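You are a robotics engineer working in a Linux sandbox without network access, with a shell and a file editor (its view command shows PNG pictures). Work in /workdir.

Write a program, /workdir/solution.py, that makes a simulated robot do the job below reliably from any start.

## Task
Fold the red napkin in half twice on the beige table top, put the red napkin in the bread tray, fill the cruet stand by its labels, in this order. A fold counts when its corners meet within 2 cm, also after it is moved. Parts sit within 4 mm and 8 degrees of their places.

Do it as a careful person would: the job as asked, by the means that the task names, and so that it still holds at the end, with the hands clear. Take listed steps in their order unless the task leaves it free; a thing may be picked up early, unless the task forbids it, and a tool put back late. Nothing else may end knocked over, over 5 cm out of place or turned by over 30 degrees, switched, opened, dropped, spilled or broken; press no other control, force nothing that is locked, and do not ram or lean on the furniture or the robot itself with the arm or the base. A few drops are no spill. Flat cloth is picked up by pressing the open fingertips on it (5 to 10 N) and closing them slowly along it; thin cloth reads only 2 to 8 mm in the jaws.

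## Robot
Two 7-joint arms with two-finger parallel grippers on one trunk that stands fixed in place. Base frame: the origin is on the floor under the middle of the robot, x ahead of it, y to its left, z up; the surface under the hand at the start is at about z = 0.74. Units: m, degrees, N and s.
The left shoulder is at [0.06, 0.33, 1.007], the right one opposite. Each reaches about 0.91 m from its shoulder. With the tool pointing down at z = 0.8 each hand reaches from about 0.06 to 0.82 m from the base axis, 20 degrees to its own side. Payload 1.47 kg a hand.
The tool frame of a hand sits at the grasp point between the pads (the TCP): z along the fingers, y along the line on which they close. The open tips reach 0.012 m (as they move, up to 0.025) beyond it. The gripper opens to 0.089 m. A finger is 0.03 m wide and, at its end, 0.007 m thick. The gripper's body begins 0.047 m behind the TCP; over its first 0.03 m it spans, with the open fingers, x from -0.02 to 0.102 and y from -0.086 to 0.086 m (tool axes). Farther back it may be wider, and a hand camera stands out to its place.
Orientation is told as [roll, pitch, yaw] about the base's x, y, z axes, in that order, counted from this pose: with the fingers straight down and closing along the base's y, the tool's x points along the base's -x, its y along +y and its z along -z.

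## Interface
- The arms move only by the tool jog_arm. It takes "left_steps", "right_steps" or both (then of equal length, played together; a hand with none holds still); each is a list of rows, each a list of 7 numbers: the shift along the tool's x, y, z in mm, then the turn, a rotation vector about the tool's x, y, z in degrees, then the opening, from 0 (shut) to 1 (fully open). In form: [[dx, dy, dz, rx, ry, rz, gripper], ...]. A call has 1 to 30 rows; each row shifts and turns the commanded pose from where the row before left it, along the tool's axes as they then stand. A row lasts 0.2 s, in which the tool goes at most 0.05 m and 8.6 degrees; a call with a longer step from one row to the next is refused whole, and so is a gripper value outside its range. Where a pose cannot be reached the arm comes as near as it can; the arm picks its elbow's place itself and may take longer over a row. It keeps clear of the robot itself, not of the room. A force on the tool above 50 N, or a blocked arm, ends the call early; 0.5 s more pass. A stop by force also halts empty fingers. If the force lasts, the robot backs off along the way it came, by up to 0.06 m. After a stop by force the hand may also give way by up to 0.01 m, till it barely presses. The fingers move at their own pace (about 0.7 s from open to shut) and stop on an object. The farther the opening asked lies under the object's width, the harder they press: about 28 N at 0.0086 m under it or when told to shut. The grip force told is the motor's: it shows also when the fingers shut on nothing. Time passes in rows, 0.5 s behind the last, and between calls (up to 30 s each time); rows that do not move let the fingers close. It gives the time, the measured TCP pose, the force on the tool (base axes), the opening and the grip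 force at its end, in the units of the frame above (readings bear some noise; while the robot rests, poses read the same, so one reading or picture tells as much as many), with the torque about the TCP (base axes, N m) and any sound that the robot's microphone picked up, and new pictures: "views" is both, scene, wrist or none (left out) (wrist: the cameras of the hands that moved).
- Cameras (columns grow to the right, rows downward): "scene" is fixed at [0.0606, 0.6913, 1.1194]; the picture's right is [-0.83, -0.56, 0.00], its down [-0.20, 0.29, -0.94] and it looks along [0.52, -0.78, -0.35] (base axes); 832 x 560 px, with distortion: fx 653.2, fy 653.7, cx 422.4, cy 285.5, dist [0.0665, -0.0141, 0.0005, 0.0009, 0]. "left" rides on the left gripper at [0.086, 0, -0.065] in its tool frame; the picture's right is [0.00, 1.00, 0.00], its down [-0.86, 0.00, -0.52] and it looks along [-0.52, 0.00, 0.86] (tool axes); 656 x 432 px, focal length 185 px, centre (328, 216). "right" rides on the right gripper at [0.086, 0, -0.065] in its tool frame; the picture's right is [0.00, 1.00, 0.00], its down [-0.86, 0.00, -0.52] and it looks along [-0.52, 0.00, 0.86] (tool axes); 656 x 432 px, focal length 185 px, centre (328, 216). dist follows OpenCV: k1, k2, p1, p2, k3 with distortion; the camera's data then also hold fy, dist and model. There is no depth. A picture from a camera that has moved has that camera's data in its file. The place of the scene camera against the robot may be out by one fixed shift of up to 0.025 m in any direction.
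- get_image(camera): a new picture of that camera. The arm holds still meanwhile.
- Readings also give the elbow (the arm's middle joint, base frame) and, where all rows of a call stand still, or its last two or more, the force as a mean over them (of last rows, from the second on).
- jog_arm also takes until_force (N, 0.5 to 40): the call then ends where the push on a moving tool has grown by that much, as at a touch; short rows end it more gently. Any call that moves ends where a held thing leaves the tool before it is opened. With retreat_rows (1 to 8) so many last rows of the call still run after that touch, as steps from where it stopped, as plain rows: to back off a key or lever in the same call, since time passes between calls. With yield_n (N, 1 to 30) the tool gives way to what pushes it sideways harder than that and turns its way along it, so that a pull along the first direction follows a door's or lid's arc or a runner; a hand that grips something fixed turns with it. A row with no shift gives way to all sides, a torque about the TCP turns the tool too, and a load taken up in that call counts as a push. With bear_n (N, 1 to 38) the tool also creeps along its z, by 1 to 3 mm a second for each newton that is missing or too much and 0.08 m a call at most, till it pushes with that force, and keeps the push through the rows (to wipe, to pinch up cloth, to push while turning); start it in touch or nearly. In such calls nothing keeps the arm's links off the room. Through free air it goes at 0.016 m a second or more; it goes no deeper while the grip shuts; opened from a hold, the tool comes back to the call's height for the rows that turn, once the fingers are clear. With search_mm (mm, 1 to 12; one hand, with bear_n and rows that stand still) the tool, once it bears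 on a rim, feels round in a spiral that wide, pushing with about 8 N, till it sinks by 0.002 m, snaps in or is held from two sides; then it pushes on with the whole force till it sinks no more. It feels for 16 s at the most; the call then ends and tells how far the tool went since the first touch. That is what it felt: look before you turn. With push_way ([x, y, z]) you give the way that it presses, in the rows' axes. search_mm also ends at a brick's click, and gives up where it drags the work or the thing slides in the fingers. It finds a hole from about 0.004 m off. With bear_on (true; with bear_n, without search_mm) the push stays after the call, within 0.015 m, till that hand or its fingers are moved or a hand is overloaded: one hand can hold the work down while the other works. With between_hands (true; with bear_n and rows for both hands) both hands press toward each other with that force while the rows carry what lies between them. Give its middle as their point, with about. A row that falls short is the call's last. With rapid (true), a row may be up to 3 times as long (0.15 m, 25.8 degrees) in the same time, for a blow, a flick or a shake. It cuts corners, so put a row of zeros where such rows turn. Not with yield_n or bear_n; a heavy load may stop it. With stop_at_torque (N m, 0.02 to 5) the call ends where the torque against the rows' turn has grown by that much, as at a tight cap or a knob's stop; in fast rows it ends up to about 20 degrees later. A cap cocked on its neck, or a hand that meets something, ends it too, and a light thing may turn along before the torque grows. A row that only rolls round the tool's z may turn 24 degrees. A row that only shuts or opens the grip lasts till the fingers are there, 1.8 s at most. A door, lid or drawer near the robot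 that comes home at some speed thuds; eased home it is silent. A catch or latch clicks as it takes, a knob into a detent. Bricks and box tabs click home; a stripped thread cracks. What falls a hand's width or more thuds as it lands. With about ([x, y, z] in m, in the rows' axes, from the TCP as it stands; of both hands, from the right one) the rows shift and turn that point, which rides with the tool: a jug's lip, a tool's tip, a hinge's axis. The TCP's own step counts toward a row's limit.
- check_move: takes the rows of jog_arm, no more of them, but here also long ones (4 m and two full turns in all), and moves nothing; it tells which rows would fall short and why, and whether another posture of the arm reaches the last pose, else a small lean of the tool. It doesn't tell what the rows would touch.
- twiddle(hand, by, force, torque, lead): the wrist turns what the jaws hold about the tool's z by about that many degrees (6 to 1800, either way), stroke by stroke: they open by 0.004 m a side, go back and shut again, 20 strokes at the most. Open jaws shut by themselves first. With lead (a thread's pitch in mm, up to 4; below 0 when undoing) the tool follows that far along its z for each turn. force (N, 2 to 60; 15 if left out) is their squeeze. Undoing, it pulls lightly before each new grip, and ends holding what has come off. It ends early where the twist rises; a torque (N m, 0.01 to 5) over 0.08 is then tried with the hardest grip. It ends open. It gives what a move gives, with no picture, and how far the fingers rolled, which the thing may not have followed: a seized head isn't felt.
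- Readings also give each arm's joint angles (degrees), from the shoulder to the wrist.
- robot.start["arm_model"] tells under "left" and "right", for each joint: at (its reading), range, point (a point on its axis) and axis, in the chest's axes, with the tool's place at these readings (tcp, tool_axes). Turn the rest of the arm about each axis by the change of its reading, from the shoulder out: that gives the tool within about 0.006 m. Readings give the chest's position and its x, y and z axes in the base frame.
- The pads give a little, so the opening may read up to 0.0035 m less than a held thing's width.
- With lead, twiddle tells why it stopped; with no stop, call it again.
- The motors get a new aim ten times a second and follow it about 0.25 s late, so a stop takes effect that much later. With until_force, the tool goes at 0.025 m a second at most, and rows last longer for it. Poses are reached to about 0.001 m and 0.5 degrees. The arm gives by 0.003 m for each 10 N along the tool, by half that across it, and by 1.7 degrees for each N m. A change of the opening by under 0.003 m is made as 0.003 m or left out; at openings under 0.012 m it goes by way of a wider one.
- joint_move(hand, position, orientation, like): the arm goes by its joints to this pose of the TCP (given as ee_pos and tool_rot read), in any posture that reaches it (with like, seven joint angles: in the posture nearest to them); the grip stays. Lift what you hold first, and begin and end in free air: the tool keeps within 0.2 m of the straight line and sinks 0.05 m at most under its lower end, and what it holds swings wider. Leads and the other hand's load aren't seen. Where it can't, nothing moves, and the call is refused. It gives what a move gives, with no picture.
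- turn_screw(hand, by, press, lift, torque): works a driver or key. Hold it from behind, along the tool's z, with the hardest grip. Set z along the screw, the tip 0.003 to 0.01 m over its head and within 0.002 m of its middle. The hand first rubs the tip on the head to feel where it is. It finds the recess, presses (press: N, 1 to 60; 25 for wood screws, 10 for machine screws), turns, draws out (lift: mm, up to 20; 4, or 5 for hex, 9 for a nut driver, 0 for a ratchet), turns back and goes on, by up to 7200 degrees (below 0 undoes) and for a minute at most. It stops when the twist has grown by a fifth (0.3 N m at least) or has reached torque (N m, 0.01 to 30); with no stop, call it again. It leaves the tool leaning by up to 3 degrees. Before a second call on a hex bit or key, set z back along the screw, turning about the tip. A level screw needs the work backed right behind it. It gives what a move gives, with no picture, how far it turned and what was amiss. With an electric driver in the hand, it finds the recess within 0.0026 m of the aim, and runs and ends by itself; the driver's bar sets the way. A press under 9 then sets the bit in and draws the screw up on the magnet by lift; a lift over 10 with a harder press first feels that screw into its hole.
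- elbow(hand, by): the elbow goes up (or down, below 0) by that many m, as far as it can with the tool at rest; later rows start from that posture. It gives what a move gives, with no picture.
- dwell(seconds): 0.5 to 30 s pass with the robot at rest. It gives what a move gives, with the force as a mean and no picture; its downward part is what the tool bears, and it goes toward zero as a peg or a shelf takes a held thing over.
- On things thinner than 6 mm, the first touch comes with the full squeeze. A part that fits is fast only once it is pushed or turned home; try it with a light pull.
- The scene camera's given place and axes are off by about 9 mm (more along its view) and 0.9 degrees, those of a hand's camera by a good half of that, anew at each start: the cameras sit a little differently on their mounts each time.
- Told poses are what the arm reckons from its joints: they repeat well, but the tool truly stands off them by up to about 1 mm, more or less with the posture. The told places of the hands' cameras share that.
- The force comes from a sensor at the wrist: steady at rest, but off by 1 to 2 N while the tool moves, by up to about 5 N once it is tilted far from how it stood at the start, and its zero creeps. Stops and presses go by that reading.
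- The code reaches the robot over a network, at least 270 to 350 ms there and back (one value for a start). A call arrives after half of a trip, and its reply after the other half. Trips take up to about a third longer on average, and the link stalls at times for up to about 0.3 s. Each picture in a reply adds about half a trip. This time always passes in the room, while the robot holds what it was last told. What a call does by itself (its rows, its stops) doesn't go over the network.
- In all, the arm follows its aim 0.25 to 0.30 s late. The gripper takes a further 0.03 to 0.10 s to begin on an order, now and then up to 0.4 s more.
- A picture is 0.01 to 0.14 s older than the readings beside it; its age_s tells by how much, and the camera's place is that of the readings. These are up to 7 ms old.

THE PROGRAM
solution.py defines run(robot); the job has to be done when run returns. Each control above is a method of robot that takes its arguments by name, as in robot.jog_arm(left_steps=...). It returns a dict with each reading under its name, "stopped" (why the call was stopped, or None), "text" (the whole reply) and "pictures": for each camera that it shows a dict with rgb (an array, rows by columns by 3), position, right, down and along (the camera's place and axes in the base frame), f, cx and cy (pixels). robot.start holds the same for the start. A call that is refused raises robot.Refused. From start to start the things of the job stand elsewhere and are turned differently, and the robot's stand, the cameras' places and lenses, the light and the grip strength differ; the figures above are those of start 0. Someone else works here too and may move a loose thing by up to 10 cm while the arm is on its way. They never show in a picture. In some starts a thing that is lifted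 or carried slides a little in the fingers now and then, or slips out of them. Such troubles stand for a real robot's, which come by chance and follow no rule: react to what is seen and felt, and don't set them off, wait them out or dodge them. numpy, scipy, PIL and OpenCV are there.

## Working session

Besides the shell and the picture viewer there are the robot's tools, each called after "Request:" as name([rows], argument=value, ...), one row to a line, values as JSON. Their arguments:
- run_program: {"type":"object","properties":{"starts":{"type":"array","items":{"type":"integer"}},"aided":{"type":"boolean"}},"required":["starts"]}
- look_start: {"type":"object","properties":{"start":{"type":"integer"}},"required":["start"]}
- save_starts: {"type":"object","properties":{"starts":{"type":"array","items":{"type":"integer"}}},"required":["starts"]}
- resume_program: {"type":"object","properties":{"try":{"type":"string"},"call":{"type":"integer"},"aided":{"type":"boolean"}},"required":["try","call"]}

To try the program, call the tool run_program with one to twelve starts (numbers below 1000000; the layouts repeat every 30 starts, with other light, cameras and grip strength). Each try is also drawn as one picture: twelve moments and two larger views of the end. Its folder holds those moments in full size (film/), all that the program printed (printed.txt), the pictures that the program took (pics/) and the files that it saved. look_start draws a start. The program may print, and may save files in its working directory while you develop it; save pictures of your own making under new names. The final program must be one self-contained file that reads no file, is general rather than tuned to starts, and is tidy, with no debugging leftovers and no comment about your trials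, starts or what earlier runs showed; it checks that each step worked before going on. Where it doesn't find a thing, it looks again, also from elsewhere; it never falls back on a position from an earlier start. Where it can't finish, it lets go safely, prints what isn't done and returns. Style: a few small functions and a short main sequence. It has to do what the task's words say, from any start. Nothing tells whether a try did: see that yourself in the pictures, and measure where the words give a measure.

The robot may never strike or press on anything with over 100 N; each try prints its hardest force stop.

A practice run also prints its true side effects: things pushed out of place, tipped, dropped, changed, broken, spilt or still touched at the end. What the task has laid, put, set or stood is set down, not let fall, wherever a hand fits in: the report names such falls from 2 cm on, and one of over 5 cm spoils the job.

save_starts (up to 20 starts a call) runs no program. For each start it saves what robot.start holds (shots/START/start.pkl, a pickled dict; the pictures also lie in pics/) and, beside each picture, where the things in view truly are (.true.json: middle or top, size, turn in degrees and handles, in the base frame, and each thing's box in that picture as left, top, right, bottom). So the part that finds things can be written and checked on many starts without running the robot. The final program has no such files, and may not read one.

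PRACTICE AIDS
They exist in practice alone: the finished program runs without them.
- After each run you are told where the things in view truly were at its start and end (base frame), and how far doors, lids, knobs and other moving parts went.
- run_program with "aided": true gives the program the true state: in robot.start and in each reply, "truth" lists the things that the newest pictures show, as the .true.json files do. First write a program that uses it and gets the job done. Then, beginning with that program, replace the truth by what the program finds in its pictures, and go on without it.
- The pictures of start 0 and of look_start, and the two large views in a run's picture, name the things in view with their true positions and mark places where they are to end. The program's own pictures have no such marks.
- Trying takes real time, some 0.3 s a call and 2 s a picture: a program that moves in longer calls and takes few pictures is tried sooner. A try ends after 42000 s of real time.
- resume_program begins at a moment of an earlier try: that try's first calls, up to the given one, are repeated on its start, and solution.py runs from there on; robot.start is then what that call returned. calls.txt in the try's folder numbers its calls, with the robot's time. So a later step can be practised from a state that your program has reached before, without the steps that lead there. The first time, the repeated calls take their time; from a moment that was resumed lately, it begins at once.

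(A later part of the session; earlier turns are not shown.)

```bash
cd /workdir && ls && ls src w | head -100 && wc -l src/*.py && cat mk.sh
```

```text
mk.sh
pics
runs
shots
solution.py
src
start0
w
src:
a_base.py
b_rig.py
c_find.py
d_napkin.py
dev.py
e_cruets.py
f_cloth.py

w:
a.jpg
a.png
b.jpg
c1.py
c2.py
c3.py
c4.py
cal.py
cl.py
dv.py
e1.py
e2.py
e3.py
e4.py
ed.py
edges.pkl
f1.py
f2.py
f3.py
f4.py
f_cloth_026.py
f_cloth_027.py
f_cloth_drape.py
f_cloth_mid.py
f_cloth_old.py
k1.py
k2.py
k3.py
k4.py
k5.py
kin0.py
lay.py
lg.sh
lib0.py
lib1.py
map.py
n1.py
n2.py
n3.py
n4.py
n5.py
n6.py
n7.log
n7.py
n8.py
outlines.pkl
q1.py
q2.py
q3.py
q4.py
r1.py
r2.py
r3.py
r4.py
r5.py
s1.py
s2.py
sc0.jpg
sc15.jpg
sheet.py
show.sh
src_before_030
src_before_cruets
state_105.pkl
state_109.pkl
state_128.pkl
state_135.pkl
state_139.pkl
state_15.pkl
state_158.pkl
state_165.pkl
state_169.pkl
state_19.pkl
state_195.pkl
state_2.pkl
state_248.pkl
state_255.pkl
state_259.pkl
state_278.pkl
state_285.pkl
state_289.pkl
state_308.pkl
state_315.pkl
state_319.pkl
state_338.pkl
state_345.pkl
state_349.pkl
state_368.pkl
state_375.pkl
state_379.pkl
  184 src/a_base.py
  211 src/b_rig.py
  166 src/c_find.py
  110 src/d_napkin.py
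   61 src/dev.py
  272 src/e_cruets.py
  335 src/f_cloth.py
 1339 total
#!/bin/sh
cd /workdir; cat src/[a-h]_*.py src/dev.py w/$1.py > solution.py; python3 -c "import solution" && wc -l solution.py
```

```bash
cd /workdir && cat src/f_cloth.py
```

```text
# ---------------------------------------------------------------- handling cloth
# A hold is (offset, spin, lean): a hand's place, spin and lean along the line that the hands share.

PINCH_WIDTH, PINCH_Z, HEM_DEPTH = 0.04, 0.767, 0.021
STILL = vec(0, 0)


def hold_poses(rig, holds, place, z, line):
    return {hand: rig.arms[hand].in_reach(vec(place + offset * heading(line), z, line + spin, lean * heading(line)))
            for hand, (offset, spin, lean) in holds.items()}


def widened(holds, by):
    return {hand: (offset + by / 2 * np.sign(offset), spin, lean) for hand, (offset, spin, lean) in holds.items()}


def hand_spin(arm, at, axis, turn, goal):
    """A spin along this axis that leaves the wrist room to turn on by turn on its way to goal."""
    outward = bearing(np.array([at, goal]) - arm.shoulder[:2])
    spins = wrap(axis + vec(0, 180), outward[0])
    strain = np.maximum(np.abs(spins - outward[0]), np.abs(spins + turn - outward[1]))
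    return spins[(np.maximum(strain, 160) - arm.sign * np.sin(np.radians(spins + turn))).argmin()]


def room_to_pinch(scene, pose):
    """Whether both fingertips would rest on the table there, clear of all else."""
    if abs(tool_axes(pose)[2, 1]) > 0.08 or pose[0] < scene.table[0] - 0.36 or pose[1] > scene.table[1] + 0.345:
        return False
    return room_for(*hand_balls(pose[:3] - 0.005 * UP, tool_axes(pose), PINCH_WIDTH), scene.obstacles()) > 0.003


def hands_apart(poses):
    (left, radii), (right, _) = (hand_balls(pose[:3], tool_axes(pose), PINCH_WIDTH) for pose in poses.values())
    return (norm(left[:, None] - right) - radii[:, None] - radii).min() > 0.02


def touch_down(rig, poses, opening):
    """Bring the fingertips from above to just over the table; rises again if something is in the way."""
    stopped = rig.move({hand: [dict(to=pose + (0, 0, 0.08, 0, 0, 0), opening=opening), dict(to=pose, rows=3)]
                        for hand, pose in poses.items()}, step=0.048)
    if stopped:
        rig.move({hand: dict(by=(0, 0, 0.06)) for hand in poses})
    return not stopped


def pinch(rig, poses, outward=STILL, force=7, opening=PINCH_WIDTH):
    """Pinch up the cloth at each hand's pose and lift it a little; lets go again unless all hands hold some.

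    At an edge that faces outward the inner finger stands still, so that the rest of the cloth stays put.
    """
    if not touch_down(rig, poses, opening):
        return False
    for _ in range(3):
        if (gap := max(map(rig.width, poses))) > 0.015:
            rig.opening.update(dict.fromkeys(poses, gap))
            shut = dict(opening=0, by=vec(outward * (0.003 - gap / 2), 0), rows=gap / (0.004 if outward.any() else 0.007))
            rig.move({hand: [dict(rows=5), shut] for hand in poses}, bear_n=force)
    rig.move({hand: dict(by=(0, 0, 0.02)) for hand in poses})
    peek(rig, 'pinched')
    if holds_cloth(rig, poses):
        return True
    rig.move({hand: dict(z=pose[2] + 0.004) for hand, pose in poses.items()})
    let_go(rig, poses, outward, opening)
    return False


def holds_cloth(rig, hands):
    return all(0.0006 < rig.width(hand) < 0.02 for hand in hands)


def let_go(rig, hands, way=STILL, opening=PINCH_WIDTH):
    """Open the fingers and rise. Given a way, one finger holds the cloth down and the other strokes it flat that way."""
    if way.any():
        stroke = dict(opening=opening, by=vec(way * (opening / 2 - 0.002), -1.3 * opening ** 2), rows=opening / 0.006)
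        rig.move({hand: [dict(rows=5), stroke] for hand in hands}, bear_n=7)
    else:
        rig.move({hand: dict(opening=opening, rows=3) for hand in hands})
    rig.move({hand: dict(by=(0, 0, 0.07), rows=3) for hand in hands})


def carry(rig, holds, stops):
    """Take the held cloth through (place, height, line, rows) stops."""
    poses = [(hold_poses(rig, holds, place, z, line), rows) for place, z, line, rows in stops]
    return rig.move({hand: [dict(to=pose[hand], rows=rows) for pose, rows in poses] for hand in holds}, step=0.048)


def hoist(rig, holds, lines, place, z):
    """Lift the held cloth clear and bring it to hang over a place, turning it from one line to the other."""
    here = np.mean([rig.pose(hand)[:2] for hand in holds], 0)
    carry(rig, holds, [(here + share * (place - here), z - 0.1 * (1 - share) * (z > 1), np.interp(share, (0, 1), lines), 3)
                       for share in (0.1, 0.6, 1, 1)])
    peek(rig, 'hang', 'scene')


def lay(rig, holds, lines, end, side, length):
    """Lift cloth that will hang by this length and lay it down as far as end.

    The hands move to the right of their line, or with side -1 to its left.
    """
    way, touch, line = side * heading(lines[1] - 90), TABLE_Z + 0.002 + length, lines[1]
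    start, low = end - (length - 0.01) * way, PINCH_Z + 0.002
    hoist(rig, holds, lines, start - 0.03 * way, touch + 0.03)
    carry(rig, holds, [(start + 0.02 * way, touch - 0.012, line, 3), (end - 0.015 * way, low + 0.016, line, length / 0.026),
                       (end, low, line, 2)])
    peek(rig, 'laid')


# ---------------------------------------------------------------- spreading the napkin

def hem_spots(napkin, first, last, way):
    """Choices of (place, outward) for pinching near both ends of a straight stretch of outline, and the way inward."""
    along = unit(napkin.at(last) - napkin.at(first))
    inward = HEM_DEPTH * way * left_of(along)
    return [[(napkin.at(end + side * way * slide) + inward, -side * along) for slide in (7, 14, 21, 28)]
            for end, side in ((first, 1), (last, -1))], inward


def lifting_pairs(napkin, free_side, turn):
    """Pairs of places that may be neighbouring corners, as (merit, choices, inward or None).

    What hung lowest, towards free_side, is the surest; with turn, the right edge comes first.
    """
    angles, free = napkin.angles(12), free_side * (napkin.outline - napkin.outline.mean(0))[:, 0]
    for pair in map(list, itertools.combinations(napkin.tips(), 2)):
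        tips = napkin.outline[pair]
        outward = [unit(napkin.at(tip) - (napkin.at(tip - 12) + napkin.at(tip + 12)) / 2) for tip in pair]
        merit = 1.5 * min(norm(tips[0] - tips[1]), SIDE) + 2 * free[pair].max() - 0.0015 * np.maximum(angles[pair] - 90, 0).sum()
        yield (merit - (napkin.area > 0.7),
               [[(tip - depth * out, out) for depth in (0.019, 0.03, 0.045)] for tip, out in zip(tips, outward)], None)
    for tip, way in itertools.product(napkin.tips(), (-1, 1) if free_side else ()):
        count = napkin.straight_run(tip, way)
        pair = [tip, min((tip + way * np.arange(max(count - 20, 0), count + 1)) % len(angles), key=lambda i: angles[i])]
        length, blunt = norm(napkin.at(pair[0]) - napkin.at(pair[1])), np.minimum(np.abs(angles[pair] - 90), 60)
        if length > 0.17:
            yield (0.3 + 1.5 * length + np.sort(free[pair]) @ (0.3, 2) - blunt @ (0.002, 0.001), *hem_spots(napkin, *pair, way))
    if napkin.area > 0.85:
        ends, flaws = norm(napkin.corners()[:, None] - napkin.outline).argmin(1), napkin.flaws()
        for side, liking in enumerate((0.03 if turn else -0.007, 0.008 * free_side, -0.1, -0.008 * free_side)):
            yield 2 + liking - flaws[side], *hem_spots(napkin, *ends[[side, side - 3]], 1)


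def plan_pinches(rig, scene, choices):
    """Poses for both hands at the first free choices, the line between them, and the holds along it."""
    spots = [next(((at, out) for at, out in end if room_to_pinch(scene, vec(at, PINCH_Z, bearing(out), 0, 0))), None)
             for end in choices]
    if None in spots:
        return None
    spots.sort(key=lambda spot: -spot[0] @ (0.2, 1))
    across = spots[0][0] - spots[1][0]
    line, poses, holds = wrap(bearing(across), 90), {}, {}
    for (hand, arm), (at, out) in zip(rig.arms.items(), spots):
        turn, offset = wrap(90 * arm.sign - bearing(out), 90 - line), arm.sign * (norm(across) / 2 + 0.003)
        spin = hand_spin(arm, at, bearing(out), turn, scene.table + SPREAD_AT + (-0.15, offset))
        poses[hand], holds[hand] = arm.in_reach(vec(at, PINCH_Z, spin, 0, 0)), (offset, spin + turn - 90, 0)
    if all(room_to_pinch(scene, pose) for pose in poses.values()) and hands_apart(poses):
        if hands_apart(hold_poses(rig, holds, scene.table + SPREAD_AT, 1, 90)):
            return poses, line, holds
    return None


def lay_out(rig, scene, holds, line, free_side):
    """Lay the napkin, held by a hem, flat with its free edge far from the robot (1) or near it (-1)."""
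    lay(rig, holds, (line, 90), scene.table + SPREAD_AT - (0.124 * free_side, 0), -free_side, SIDE - 0.02)
    let_go(rig, holds, vec(-free_side, 0))
    return free_side


def shake_out(rig, scene, poses, line, holds, inward):
    """Lift the napkin by two places, let it hang and lay it out; returns the side of its free edge."""
    log('pair', inward is not None, False, poses['left'].round(2), poses['right'].round(2))
    if not pinch(rig, poses, STILL if inward is None else -unit(inward)):
        return None
    if inward is not None:
        return lay_out(rig, scene, holds, line, np.sign(heading(line - 90) @ inward))
    middle = scene.table + SPREAD_AT
    carry(rig, widened(holds, 0.04), [(middle + (0, 0.04), 1.0, 90, 1)])
    rig.move({"right": dict(to=vec(middle[0], rig.pose("left")[1] - 0.37))}, until_force=2.5)
    span = min(rig.pose("left")[1] - rig.pose("right")[1] - 0.01, 0.3)
    lay(rig, widened(holds, span - 2 * holds["left"][0]), (90, 90), middle - (0.11, 0), -1, 0.25)
    let_go(rig, holds)
    return 1


def fetch(rig, scene, napkin):
    """With one hand, draw a napkin that two hands cannot get at into the open."""
    log('pair F F')
    middle, arm = scene.table + SPREAD_AT, rig.arms["left"]
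    spots = napkin.outline[::5] + 0.025 * left_of(unit(np.roll(napkin.outline, -3, 0) - np.roll(napkin.outline, 3, 0)))[::5]
    for spot, spin in itertools.product(sorted(spots, key=lambda spot: norm(spot - middle + (0.1, -0.1))), (0, 45, -45, 90)):
        if room_to_pinch(scene, vec(spot, PINCH_Z, spin, 0, 0)):
            if room_to_pinch(scene, pose := arm.in_reach(vec(spot, PINCH_Z, spin, 0, 0))):
                break
    else:
        raise Failed("the napkin cannot be reached")
    rig.rest("right")
    if pinch(rig, {"left": pose}):
        lay(rig, {"left": (0, spin - 90, 0)}, (90, 90), middle + (-0.07, 0.03), -1, 0.24)
        let_go(rig, ["left"])
    gather(rig, middle)
    return 1


def spread(rig, scene):
    """Work the napkin open until it lies flat."""
    chance, free_side, best, flawed = np.random.default_rng(rig.robot.calls), 0, 0, 0
    for k in range(ROUNDS):
        rig.robot.tag = f'look{k}'
        napkin = look_at_napkin(rig, scene.table + SPREAD_AT)
        log('ROUND', k, 'call', rig.robot.calls, 'area', round(napkin.area, 3), side_lengths(napkin.corners()), napkin.missing()); nap()
        if napkin.area > 0.9 and napkin.flaws().max() < 0.0125:
            return napkin
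        doubt, best = 0.08 * (napkin.area < best + 0.03 and napkin.area < 0.8), max(best, napkin.area)
        flawed += napkin.area > 0.85
        pairs = sorted(lifting_pairs(napkin, free_side, flawed % 3 == 0), key=lambda pair: doubt * chance.normal() - pair[0])
        plan = next(((*plan, inward) for _, choices, inward in pairs if (plan := plan_pinches(rig, scene, choices))), None)
        free_side = (shake_out(rig, scene, *plan) if plan else fetch(rig, scene, napkin)) or free_side
    raise Failed("the napkin does not lie flat")


# ---------------------------------------------------------------- folding the napkin

FOLD_AT, FOLD_LINE = vec(-0.185, 0.18), 25


def edge_holds(rig, ends, depth, goal_line, inset=0.014, leans=(0, 0)):
    """Poses, line and holds for the hands near both ends of an edge (given anticlockwise), this deep inside it."""
    left, right = sorted(ends, key=lambda end: -end @ (0.2, 1))
    line, holds = wrap(bearing(left - right), 90), {}
    for (hand, arm), end, lean in zip(rig.arms.items(), (left, right), leans):
        spin = hand_spin(arm, end, line, goal_line - line, end)
        holds[hand] = (arm.sign * (norm(left - right) / 2 - inset), spin - line, lean)
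    place = ends.mean(0) + depth * left_of(unit(ends[1] - ends[0]))
    return hold_poses(rig, holds, place, PINCH_Z, line), line, holds


def free_corners(rig, place, way):
    """The two corners that lie ahead of the hands, each as its own hand sees it."""
    found = []
    for hand in HANDS:
        napkin = Napkin([rig.look(hand)], place)
        sideways = unit(rig.pose(hand)[:2] - place)
        found.append(napkin.corner(way + sideways, (napkin.outline - place) @ way > 0.045))
    return np.array(found)


def first_fold(rig, scene, napkin):
    """Lift the napkin by a hem, lay its lower half down, and set the held corners on the free ones.

    Returns the way that the hems then face, or None if the napkin is still unfolded.
    """
    for ends in napkin.corners()[[[3, 0], [1, 2], [0, 1]]]:
        poses, line, holds = edge_holds(rig, ends, HEM_DEPTH, FOLD_LINE)
        if all(room_to_pinch(scene, pose) for pose in poses.values()):
            break
    outward = -left_of(unit(ends[1] - ends[0]))
    log('pair', True, False, poses['left'].round(2), poses['right'].round(2))
    if not pinch(rig, poses, outward):
        return None
    side = np.sign(heading(line - 90) @ outward)
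    way, taut = side * heading(FOLD_LINE - 90), widened(holds, 0.004)
    hem = scene.table + FOLD_AT + SIDE / 4 * way
    for _ in range(2):
        hoist(rig, taut, (line, FOLD_LINE), hem + 0.025 * way, PINCH_Z + SIDE)
        carry(rig, taut, [(hem - back * way, PINCH_Z + height, FOLD_LINE, rows) for back, height, rows in
                          ((-0.01, 0.292, 2), (0.06, 0.27, 3), (0.2, 0.143, 7), (0.195, 0.11, 2), (0.14, 0.086, 4))])
        rig.robot.tag = 'half'
        targets, line = free_corners(rig, hem - 0.14 * way, way), FOLD_LINE
        excess = norm(targets[0] - targets[1]) - norm(ends[0] - ends[1])
        log('targets', targets.round(3).tolist(), 'span', round(norm(targets[0] - targets[1]), 3), round(excess, 3), (targets - hem) @ way); nap('half')
        if holds_cloth(rig, holds) and abs(excess) < 0.018 and np.ptp(targets @ way) < 0.025:
            break
    else:
        lay_out(rig, scene, taut, line, -side)
        return None
    line = wrap(bearing(targets[0] - targets[1]), FOLD_LINE)
    way, holds = side * heading(line - 90), widened(holds, min(excess, 0.004))
    end = targets.mean(0) - 0.031 * way
    carry(rig, holds, [(end, PINCH_Z + 0.03, line, 4), (end, PINCH_Z + 0.004, line, 3)])
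    peek(rig, 'laid', *holds)
    let_go(rig, holds, way)
    return way


def hem_ends(rig, hand, middle, hem_way):
    """Both ends of the doubled napkin's hems, as seen by the hand that has pinched their middle."""
    view = rig.look(hand)
    return np.array([Napkin([view], middle + 0.3 * way).corner(hem_way + way) for way in np.outer((-1, 1), left_of(hem_way))])


def lay_doubled(rig, holds, end, line, length):
    """Lift cloth that is pinched along its middle, and draw it down towards the robot as far as end."""
    along, touch = heading(line - 90), PINCH_Z + length
    hoist(rig, holds, (line, line), end + 0.21 * along, touch + 0.03)
    carry(rig, holds, [(end + ahead * along, z, line, rows) for ahead, z, rows in
                       ((0.19, touch, 2), (0.14, touch - 0.015, 2), (0.085, touch - 0.055, 3), (0.015, PINCH_Z + 0.02, 5),
                        (0, PINCH_Z + 0.004, 2))])


def slide(rig, start, end, turn):
    """Press on the napkin's middle, and slide and turn it on the table."""
    arm = rig.arms["left"]
    spin = bearing(start - arm.shoulder[:2]) + 45 - turn / 2
    if touch_down(rig, {"left": arm.in_reach(vec(start, PINCH_Z - 0.002, spin, 0, 0))}, 0.08):
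        rig.move({"left": [dict(rows=5), dict(by=vec(end - start, 0), spin=spin + turn)]}, step=0.015, bear_n=6)
        rig.move({"left": dict(by=(0, 0, 0.07), rows=3)})


def put_in_tray(rig, scene, napkin, open_way, depth=0.024):
    """Draw the folded napkin by its second fold over the tray's rim, so that its corners stay on each other."""
    way, corners = heading(scene.tray[2] - 90), napkin.corners()
    facing = max(left_of(unit(corners - np.roll(corners, -1, 0))), key=lambda out: -out @ open_way)
    rig.rest("right")
    slide(rig, corners.mean(0), scene.tray[:2] - 0.25 * way, wrap(bearing(way) - bearing(facing)))
    rig.move({"left": dict(to=vec(scene.tray[:2] - 0.2 * way, 0.98, 0, 0, 0), opening=OPEN)})
    rig.robot.tag = 'slid'
    views = [rig.look("left")]
    napkin = Napkin(views, scene.tray[:2] - 0.25 * way); nap('slid')
    log('tray', scene.tray, find_tray(views, scene.tray, (0.02, 0.02, 9)))
    ends = np.array([napkin.corner(way + side * left_of(way)) for side in (-1, 1)])
    line = bearing(ends[1] - ends[0])
    grip = max(napkin.crossings(ends.mean(0), way), key=lambda end: end @ way) - depth * way
    holds = {"left": (0, 0, 0)}
    if not pinch(rig, hold_poses(rig, holds, grip, PINCH_Z + 0.003, line), heading(line - 90), 10):
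        return False
    peek(rig, 'taken', 'left')
    middle, line, high = scene.tray[:2], scene.tray[2], PINCH_Z + 0.08
    carry(rig, holds, [(middle - 0.15 * way, high, line, 5), (middle - 0.06 * way, high, line, 6)])
    peek(rig, 'hang', 'scene')
    carry(rig, holds, [(middle + 0.02 * way, PINCH_Z + 0.04, line, 6), (middle + 0.07 * way, PINCH_Z + 0.02, line, 4),
                       (middle + 0.07 * way, PINCH_Z + 0.01, line, 2)])
    peek(rig, 'laid', *holds)
    let_go(rig, holds, opening=0.03)
    return True
```

```bash
cd /workdir && cat w/x4.py && cat src/dev.py
```

```text
def corner_work(rig,sc,holds,hh,hem,along,nip):
    ch=other_hand(hh); arm=rig.arms[hh]; c=rig.pose(ch)[:2]; diag=unit(hem+along)
    let_go(rig,[hh],opening=.03)
    spin=wrap(bearing(diag),90*arm.sign)
    def P(at,z,lean=0): return arm.in_reach(vec(at,z,spin,lean*diag))
    def find(tag):
        rig.move({hh:dict(to=P(c+.2*diag,.86),opening=OPEN)}); rig.robot.tag=tag; v=rig.look(hh); rig.picture('scene'); nap(tag)
        return Napkin([v],c+.1*diag).corner(diag)
    tip=find('freed'); diag=unit(tip-c)
    if touch_down(rig,{hh:P(c+.12*diag,PINCH_Z+.003,-8)},.02):
        rig.move({hh:[dict(rows=4),dict(by=vec(tip+.012*diag-rig.pose(hh)[:2],0))]},step=.012,bear_n=3); say(rig,hh,'iron')
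        rig.move({hh:dict(by=(0,0,.04))})
    tip=find('ironed')
    for k in (0,1) if nip else ():
        if touch_down(rig,{hh:P(tip-.02*diag,PINCH_Z)},.065):
            rig.move({hh:[dict(rows=5),dict(opening=0,rows=9)]},bear_n=5); peek(rig,'nipping',hh)
            if k: rig.move({hh:[dict(opening=max(rig.width(hh)+.003,.005),by=(0,0,.004),rows=5),dict(by=vec(.05*diag,0),rows=6)]})
            let_go(rig,[hh],opening=.03)
        tip=find('nipped%d'%k)
    let_go(rig,[ch],opening=.03)
def second_fold(rig,sc,napkin,hem,opening,nip):
    along = heading(wrap(bearing(hem) + 90, 0, 180))
    near, far = napkin.corner(hem - along), napkin.corner(hem + along)
    along = unit(far - near); hem=left_of(along)*np.sign(left_of(along)@hem); hh=HANDS[int(hem[1]<0)]
    ends = napkin.crossings((near + far) / 2, left_of(along))
    poses, line, holds = edge_holds(rig, ends, 0, bearing(along) + 90, 0.019, (0, 8) if hem[1] > 0 else (-5, 5))
    log('MID',hh,near,far,ends.round(3).tolist(),{h:p.round(3).tolist() for h,p in poses.items()})
    if not pinch(rig,poses,STILL,10,opening): return None
    rig.robot.tag='mid'; he=hem_ends(rig,hh,(near+far)/2,hem); rig.picture(other_hand(hh)); rig.picture('scene'); nap('mid')
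    shrink=norm(far-near)-norm(he[0]-he[1]); log('SHRINK',round(shrink,3),(he-rig.pose(hh)[:2])@np.array([along,hem]).T)
    if shrink<.45*opening:
        rig.move({h:dict(z=PINCH_Z+.004) for h in HANDS}); let_go(rig,HANDS,along,opening); return None
    end=sc.table+FOLD_AT-.075*along; length=.16-opening/2
    global hoist
    plain=hoist
    def shaking(rig,holds,lines,place,z):
        plain(rig,holds,lines,place,z)
        rig.move({h:[dict(by=vec(s*.045*along,0)) for s in (-1,1,-1,1,-1,1)]+[dict(rows=4)] for h in HANDS},step=.049); peek(rig,'shaken','scene')
    for tag,wide in (('A',0),('B',.006),('D',.003)):
        hoist=shaking if tag=='D' else plain
        lay_doubled(rig,widened(holds,wide),end,line,length); peek(rig,'lay'+tag,'left','right','scene')
        if not holds_cloth(rig,HANDS): break
    hoist=plain
    corner_work(rig,sc,holds,hh,hem,along,nip)
    return along
def cloth(rig,sc,k):
    gather(rig,sc.table+SPREAD_AT)
    for _ in range(2):
        hem=first_fold(rig,sc,spread(rig,sc))
        if hem is not None: break
    else: return False
    n=look(rig,sc,'F1')
    if n.area>.62: return False
    for _ in range(2):
        op=second_fold(rig,sc,n,hem,(.04,.055)[k%2],k%3>0); n=look(rig,sc,'F2')
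        if op is not None: break
    else: return False
    ok=put_in_tray(rig,sc,n,op,(.024,.008)[k//2%2])
    rig.move({'left':dict(to=vec(sc.tray[:2]+(0,.03),.95,0,0,0),opening=OPEN)}); peek(rig,'tray','left','scene')
    return True
ORDER=[643,650,635,652,647,630,631,633,639,641,655,632]
def run(robot):
    rig=devrig(robot); spy=rig.robot; done=False
    try:
        spy.tag='cal'; find_bearings(rig)
        sc=make_room(rig,survey(rig)); log('ROOM t',rig.reading['time'])
        done=cloth(rig,sc,ORDER.index(START))
    except Exception: log(traceback.format_exc())
    if not done and time.time()-_t0<4500:
        try:
            rig.move({h:dict(opening=OPEN,z=1.0) for h in HANDS}); fill_stand(rig); log('FILLED t',rig.reading['time'])
        except Exception: log(traceback.format_exc())


# ================================================================ DEV
import os, re, pickle, time, traceback
np.set_printoptions(precision=3, suppress=True, linewidth=170)
START = int(re.findall(r'start(\d+)', os.getcwd())[-1]) if 'start' in os.getcwd() else -1
TRUTH = {}
_log = open('log.txt', 'a') if START >= 0 else None
_t0 = time.time()
def log(*a):
    if _log: _log.write(' '.join(map(str, a)) + '\n'); _log.flush()
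class Spy:
    def __init__(s, robot):
        s.r = robot; s.start = robot.start; s.Refused = robot.Refused; s.n = 0; s.calls = 0; s.last = robot.start; s.tag = ''; s.take(robot.start); s.rig = None
    def take(s, o):
        tr = o.get('truth')
        if tr:
            for t in (tr['things'] if isinstance(tr, dict) else tr): TRUTH[t['name']] = t
        if 'left_ee_pos' in o: s.last = o
    def __getattr__(s, name):
        def f(**kw):
            s.calls += 1
            try: o = getattr(s.r, name)(**kw)
            except s.Refused as e:
                log('REFUSED', name, str(e)[:200]); raise
            s.take(o)
            if o.get('stopped'): log(f'  #{s.calls} t{o.get("time")} STOP', o['stopped'][:90])
            if name != 'get_image':
                m = re.findall(r'(?:sound|heard|thud|click)[^\n]*', o.get('text', ''))
                if m: log(f'  #{s.calls} SOUND', m)
            for h, p in (o.get('pictures') or {}).items():
                pickle.dump(dict(pic=p, truth=dict(TRUTH), last={k: v for k, v in s.last.items() if k not in ('pictures', 'arm_model')},
                                 shift=s.rig.mounts.get(h) if s.rig else None), open(f'shot_{s.calls:03d}_{h}_{s.tag}.pkl', 'wb'))
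            return o
        return f
def say(rig, hand, tag=''):
    o = rig.reading
    log(f"#{rig.robot.calls} t{o['time']} wall{time.time()-_t0:.0f} {tag} {hand}", rig.pose(hand), 'q', rig.joints(hand).round(), 'F', o[hand + '_wrist_force'], 'w', o[hand + '_grip_width'])
def devrig(robot):
    spy = Spy(robot); rig = Rig(spy); spy.rig = rig; return rig
def nap(tag=''):
    n = TRUTH.get('red napkin')
    if n:
        c = np.array(n['own_corners']); d = np.sort([norm(a - b) for a, b in itertools.combinations(c, 2)])
        log('  NAP', tag, n['own_corners'], 'top', n['top_z'], 'mm', (1000 * d).round().astype(int))
def peek(rig, tag, *cams):
    rig.robot.tag = tag
    for c in cams: rig.picture(c)
    for h in HANDS: say(rig, h, tag)
    if cams: nap(tag)
ROUNDS = 8
TRY = int(re.findall(r'runs/(\d+)', os.getcwd())[-1]) if 'runs' in os.getcwd() else 0
NM = dict(salt='salt cellar', pepper='pepper pot', oil='oil cruet', vinegar='vinegar cruet', herbs='herb shaker')
def err(n, p):
    t = TRUTH.get(NM.get(n, 'cruet stand'))
    return f"err {((vec(p)[:2] - t['centre'][:2]) * 1000).round(1)} tilt {t['tilt']} z {t['foot_top_z']}" if t else ''
def compare(sc):
    if TRUTH: log('  cmp', ' '.join(f"{n}:{1000 * norm(sc.cruets[n][:2] - TRUTH[NM[n]]['centre'][:2]):.0f}" if n in sc.cruets else n + ':MISSING' for n in NM if NM[n] in TRUTH), [n for n in NM if TRUTH.get(NM[n], {}).get('tilt', 0) > 10])
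def look(rig, scene, tag):
    rig.robot.tag = 'look' + tag; n = look_at_napkin(rig, scene.table + SPREAD_AT); rig.picture('scene')
    log('ROUND', tag, 'call', rig.robot.calls, 'area', round(n.area, 3), side_lengths(n.corners()), n.corners().round(3).tolist()); nap(); return n
```

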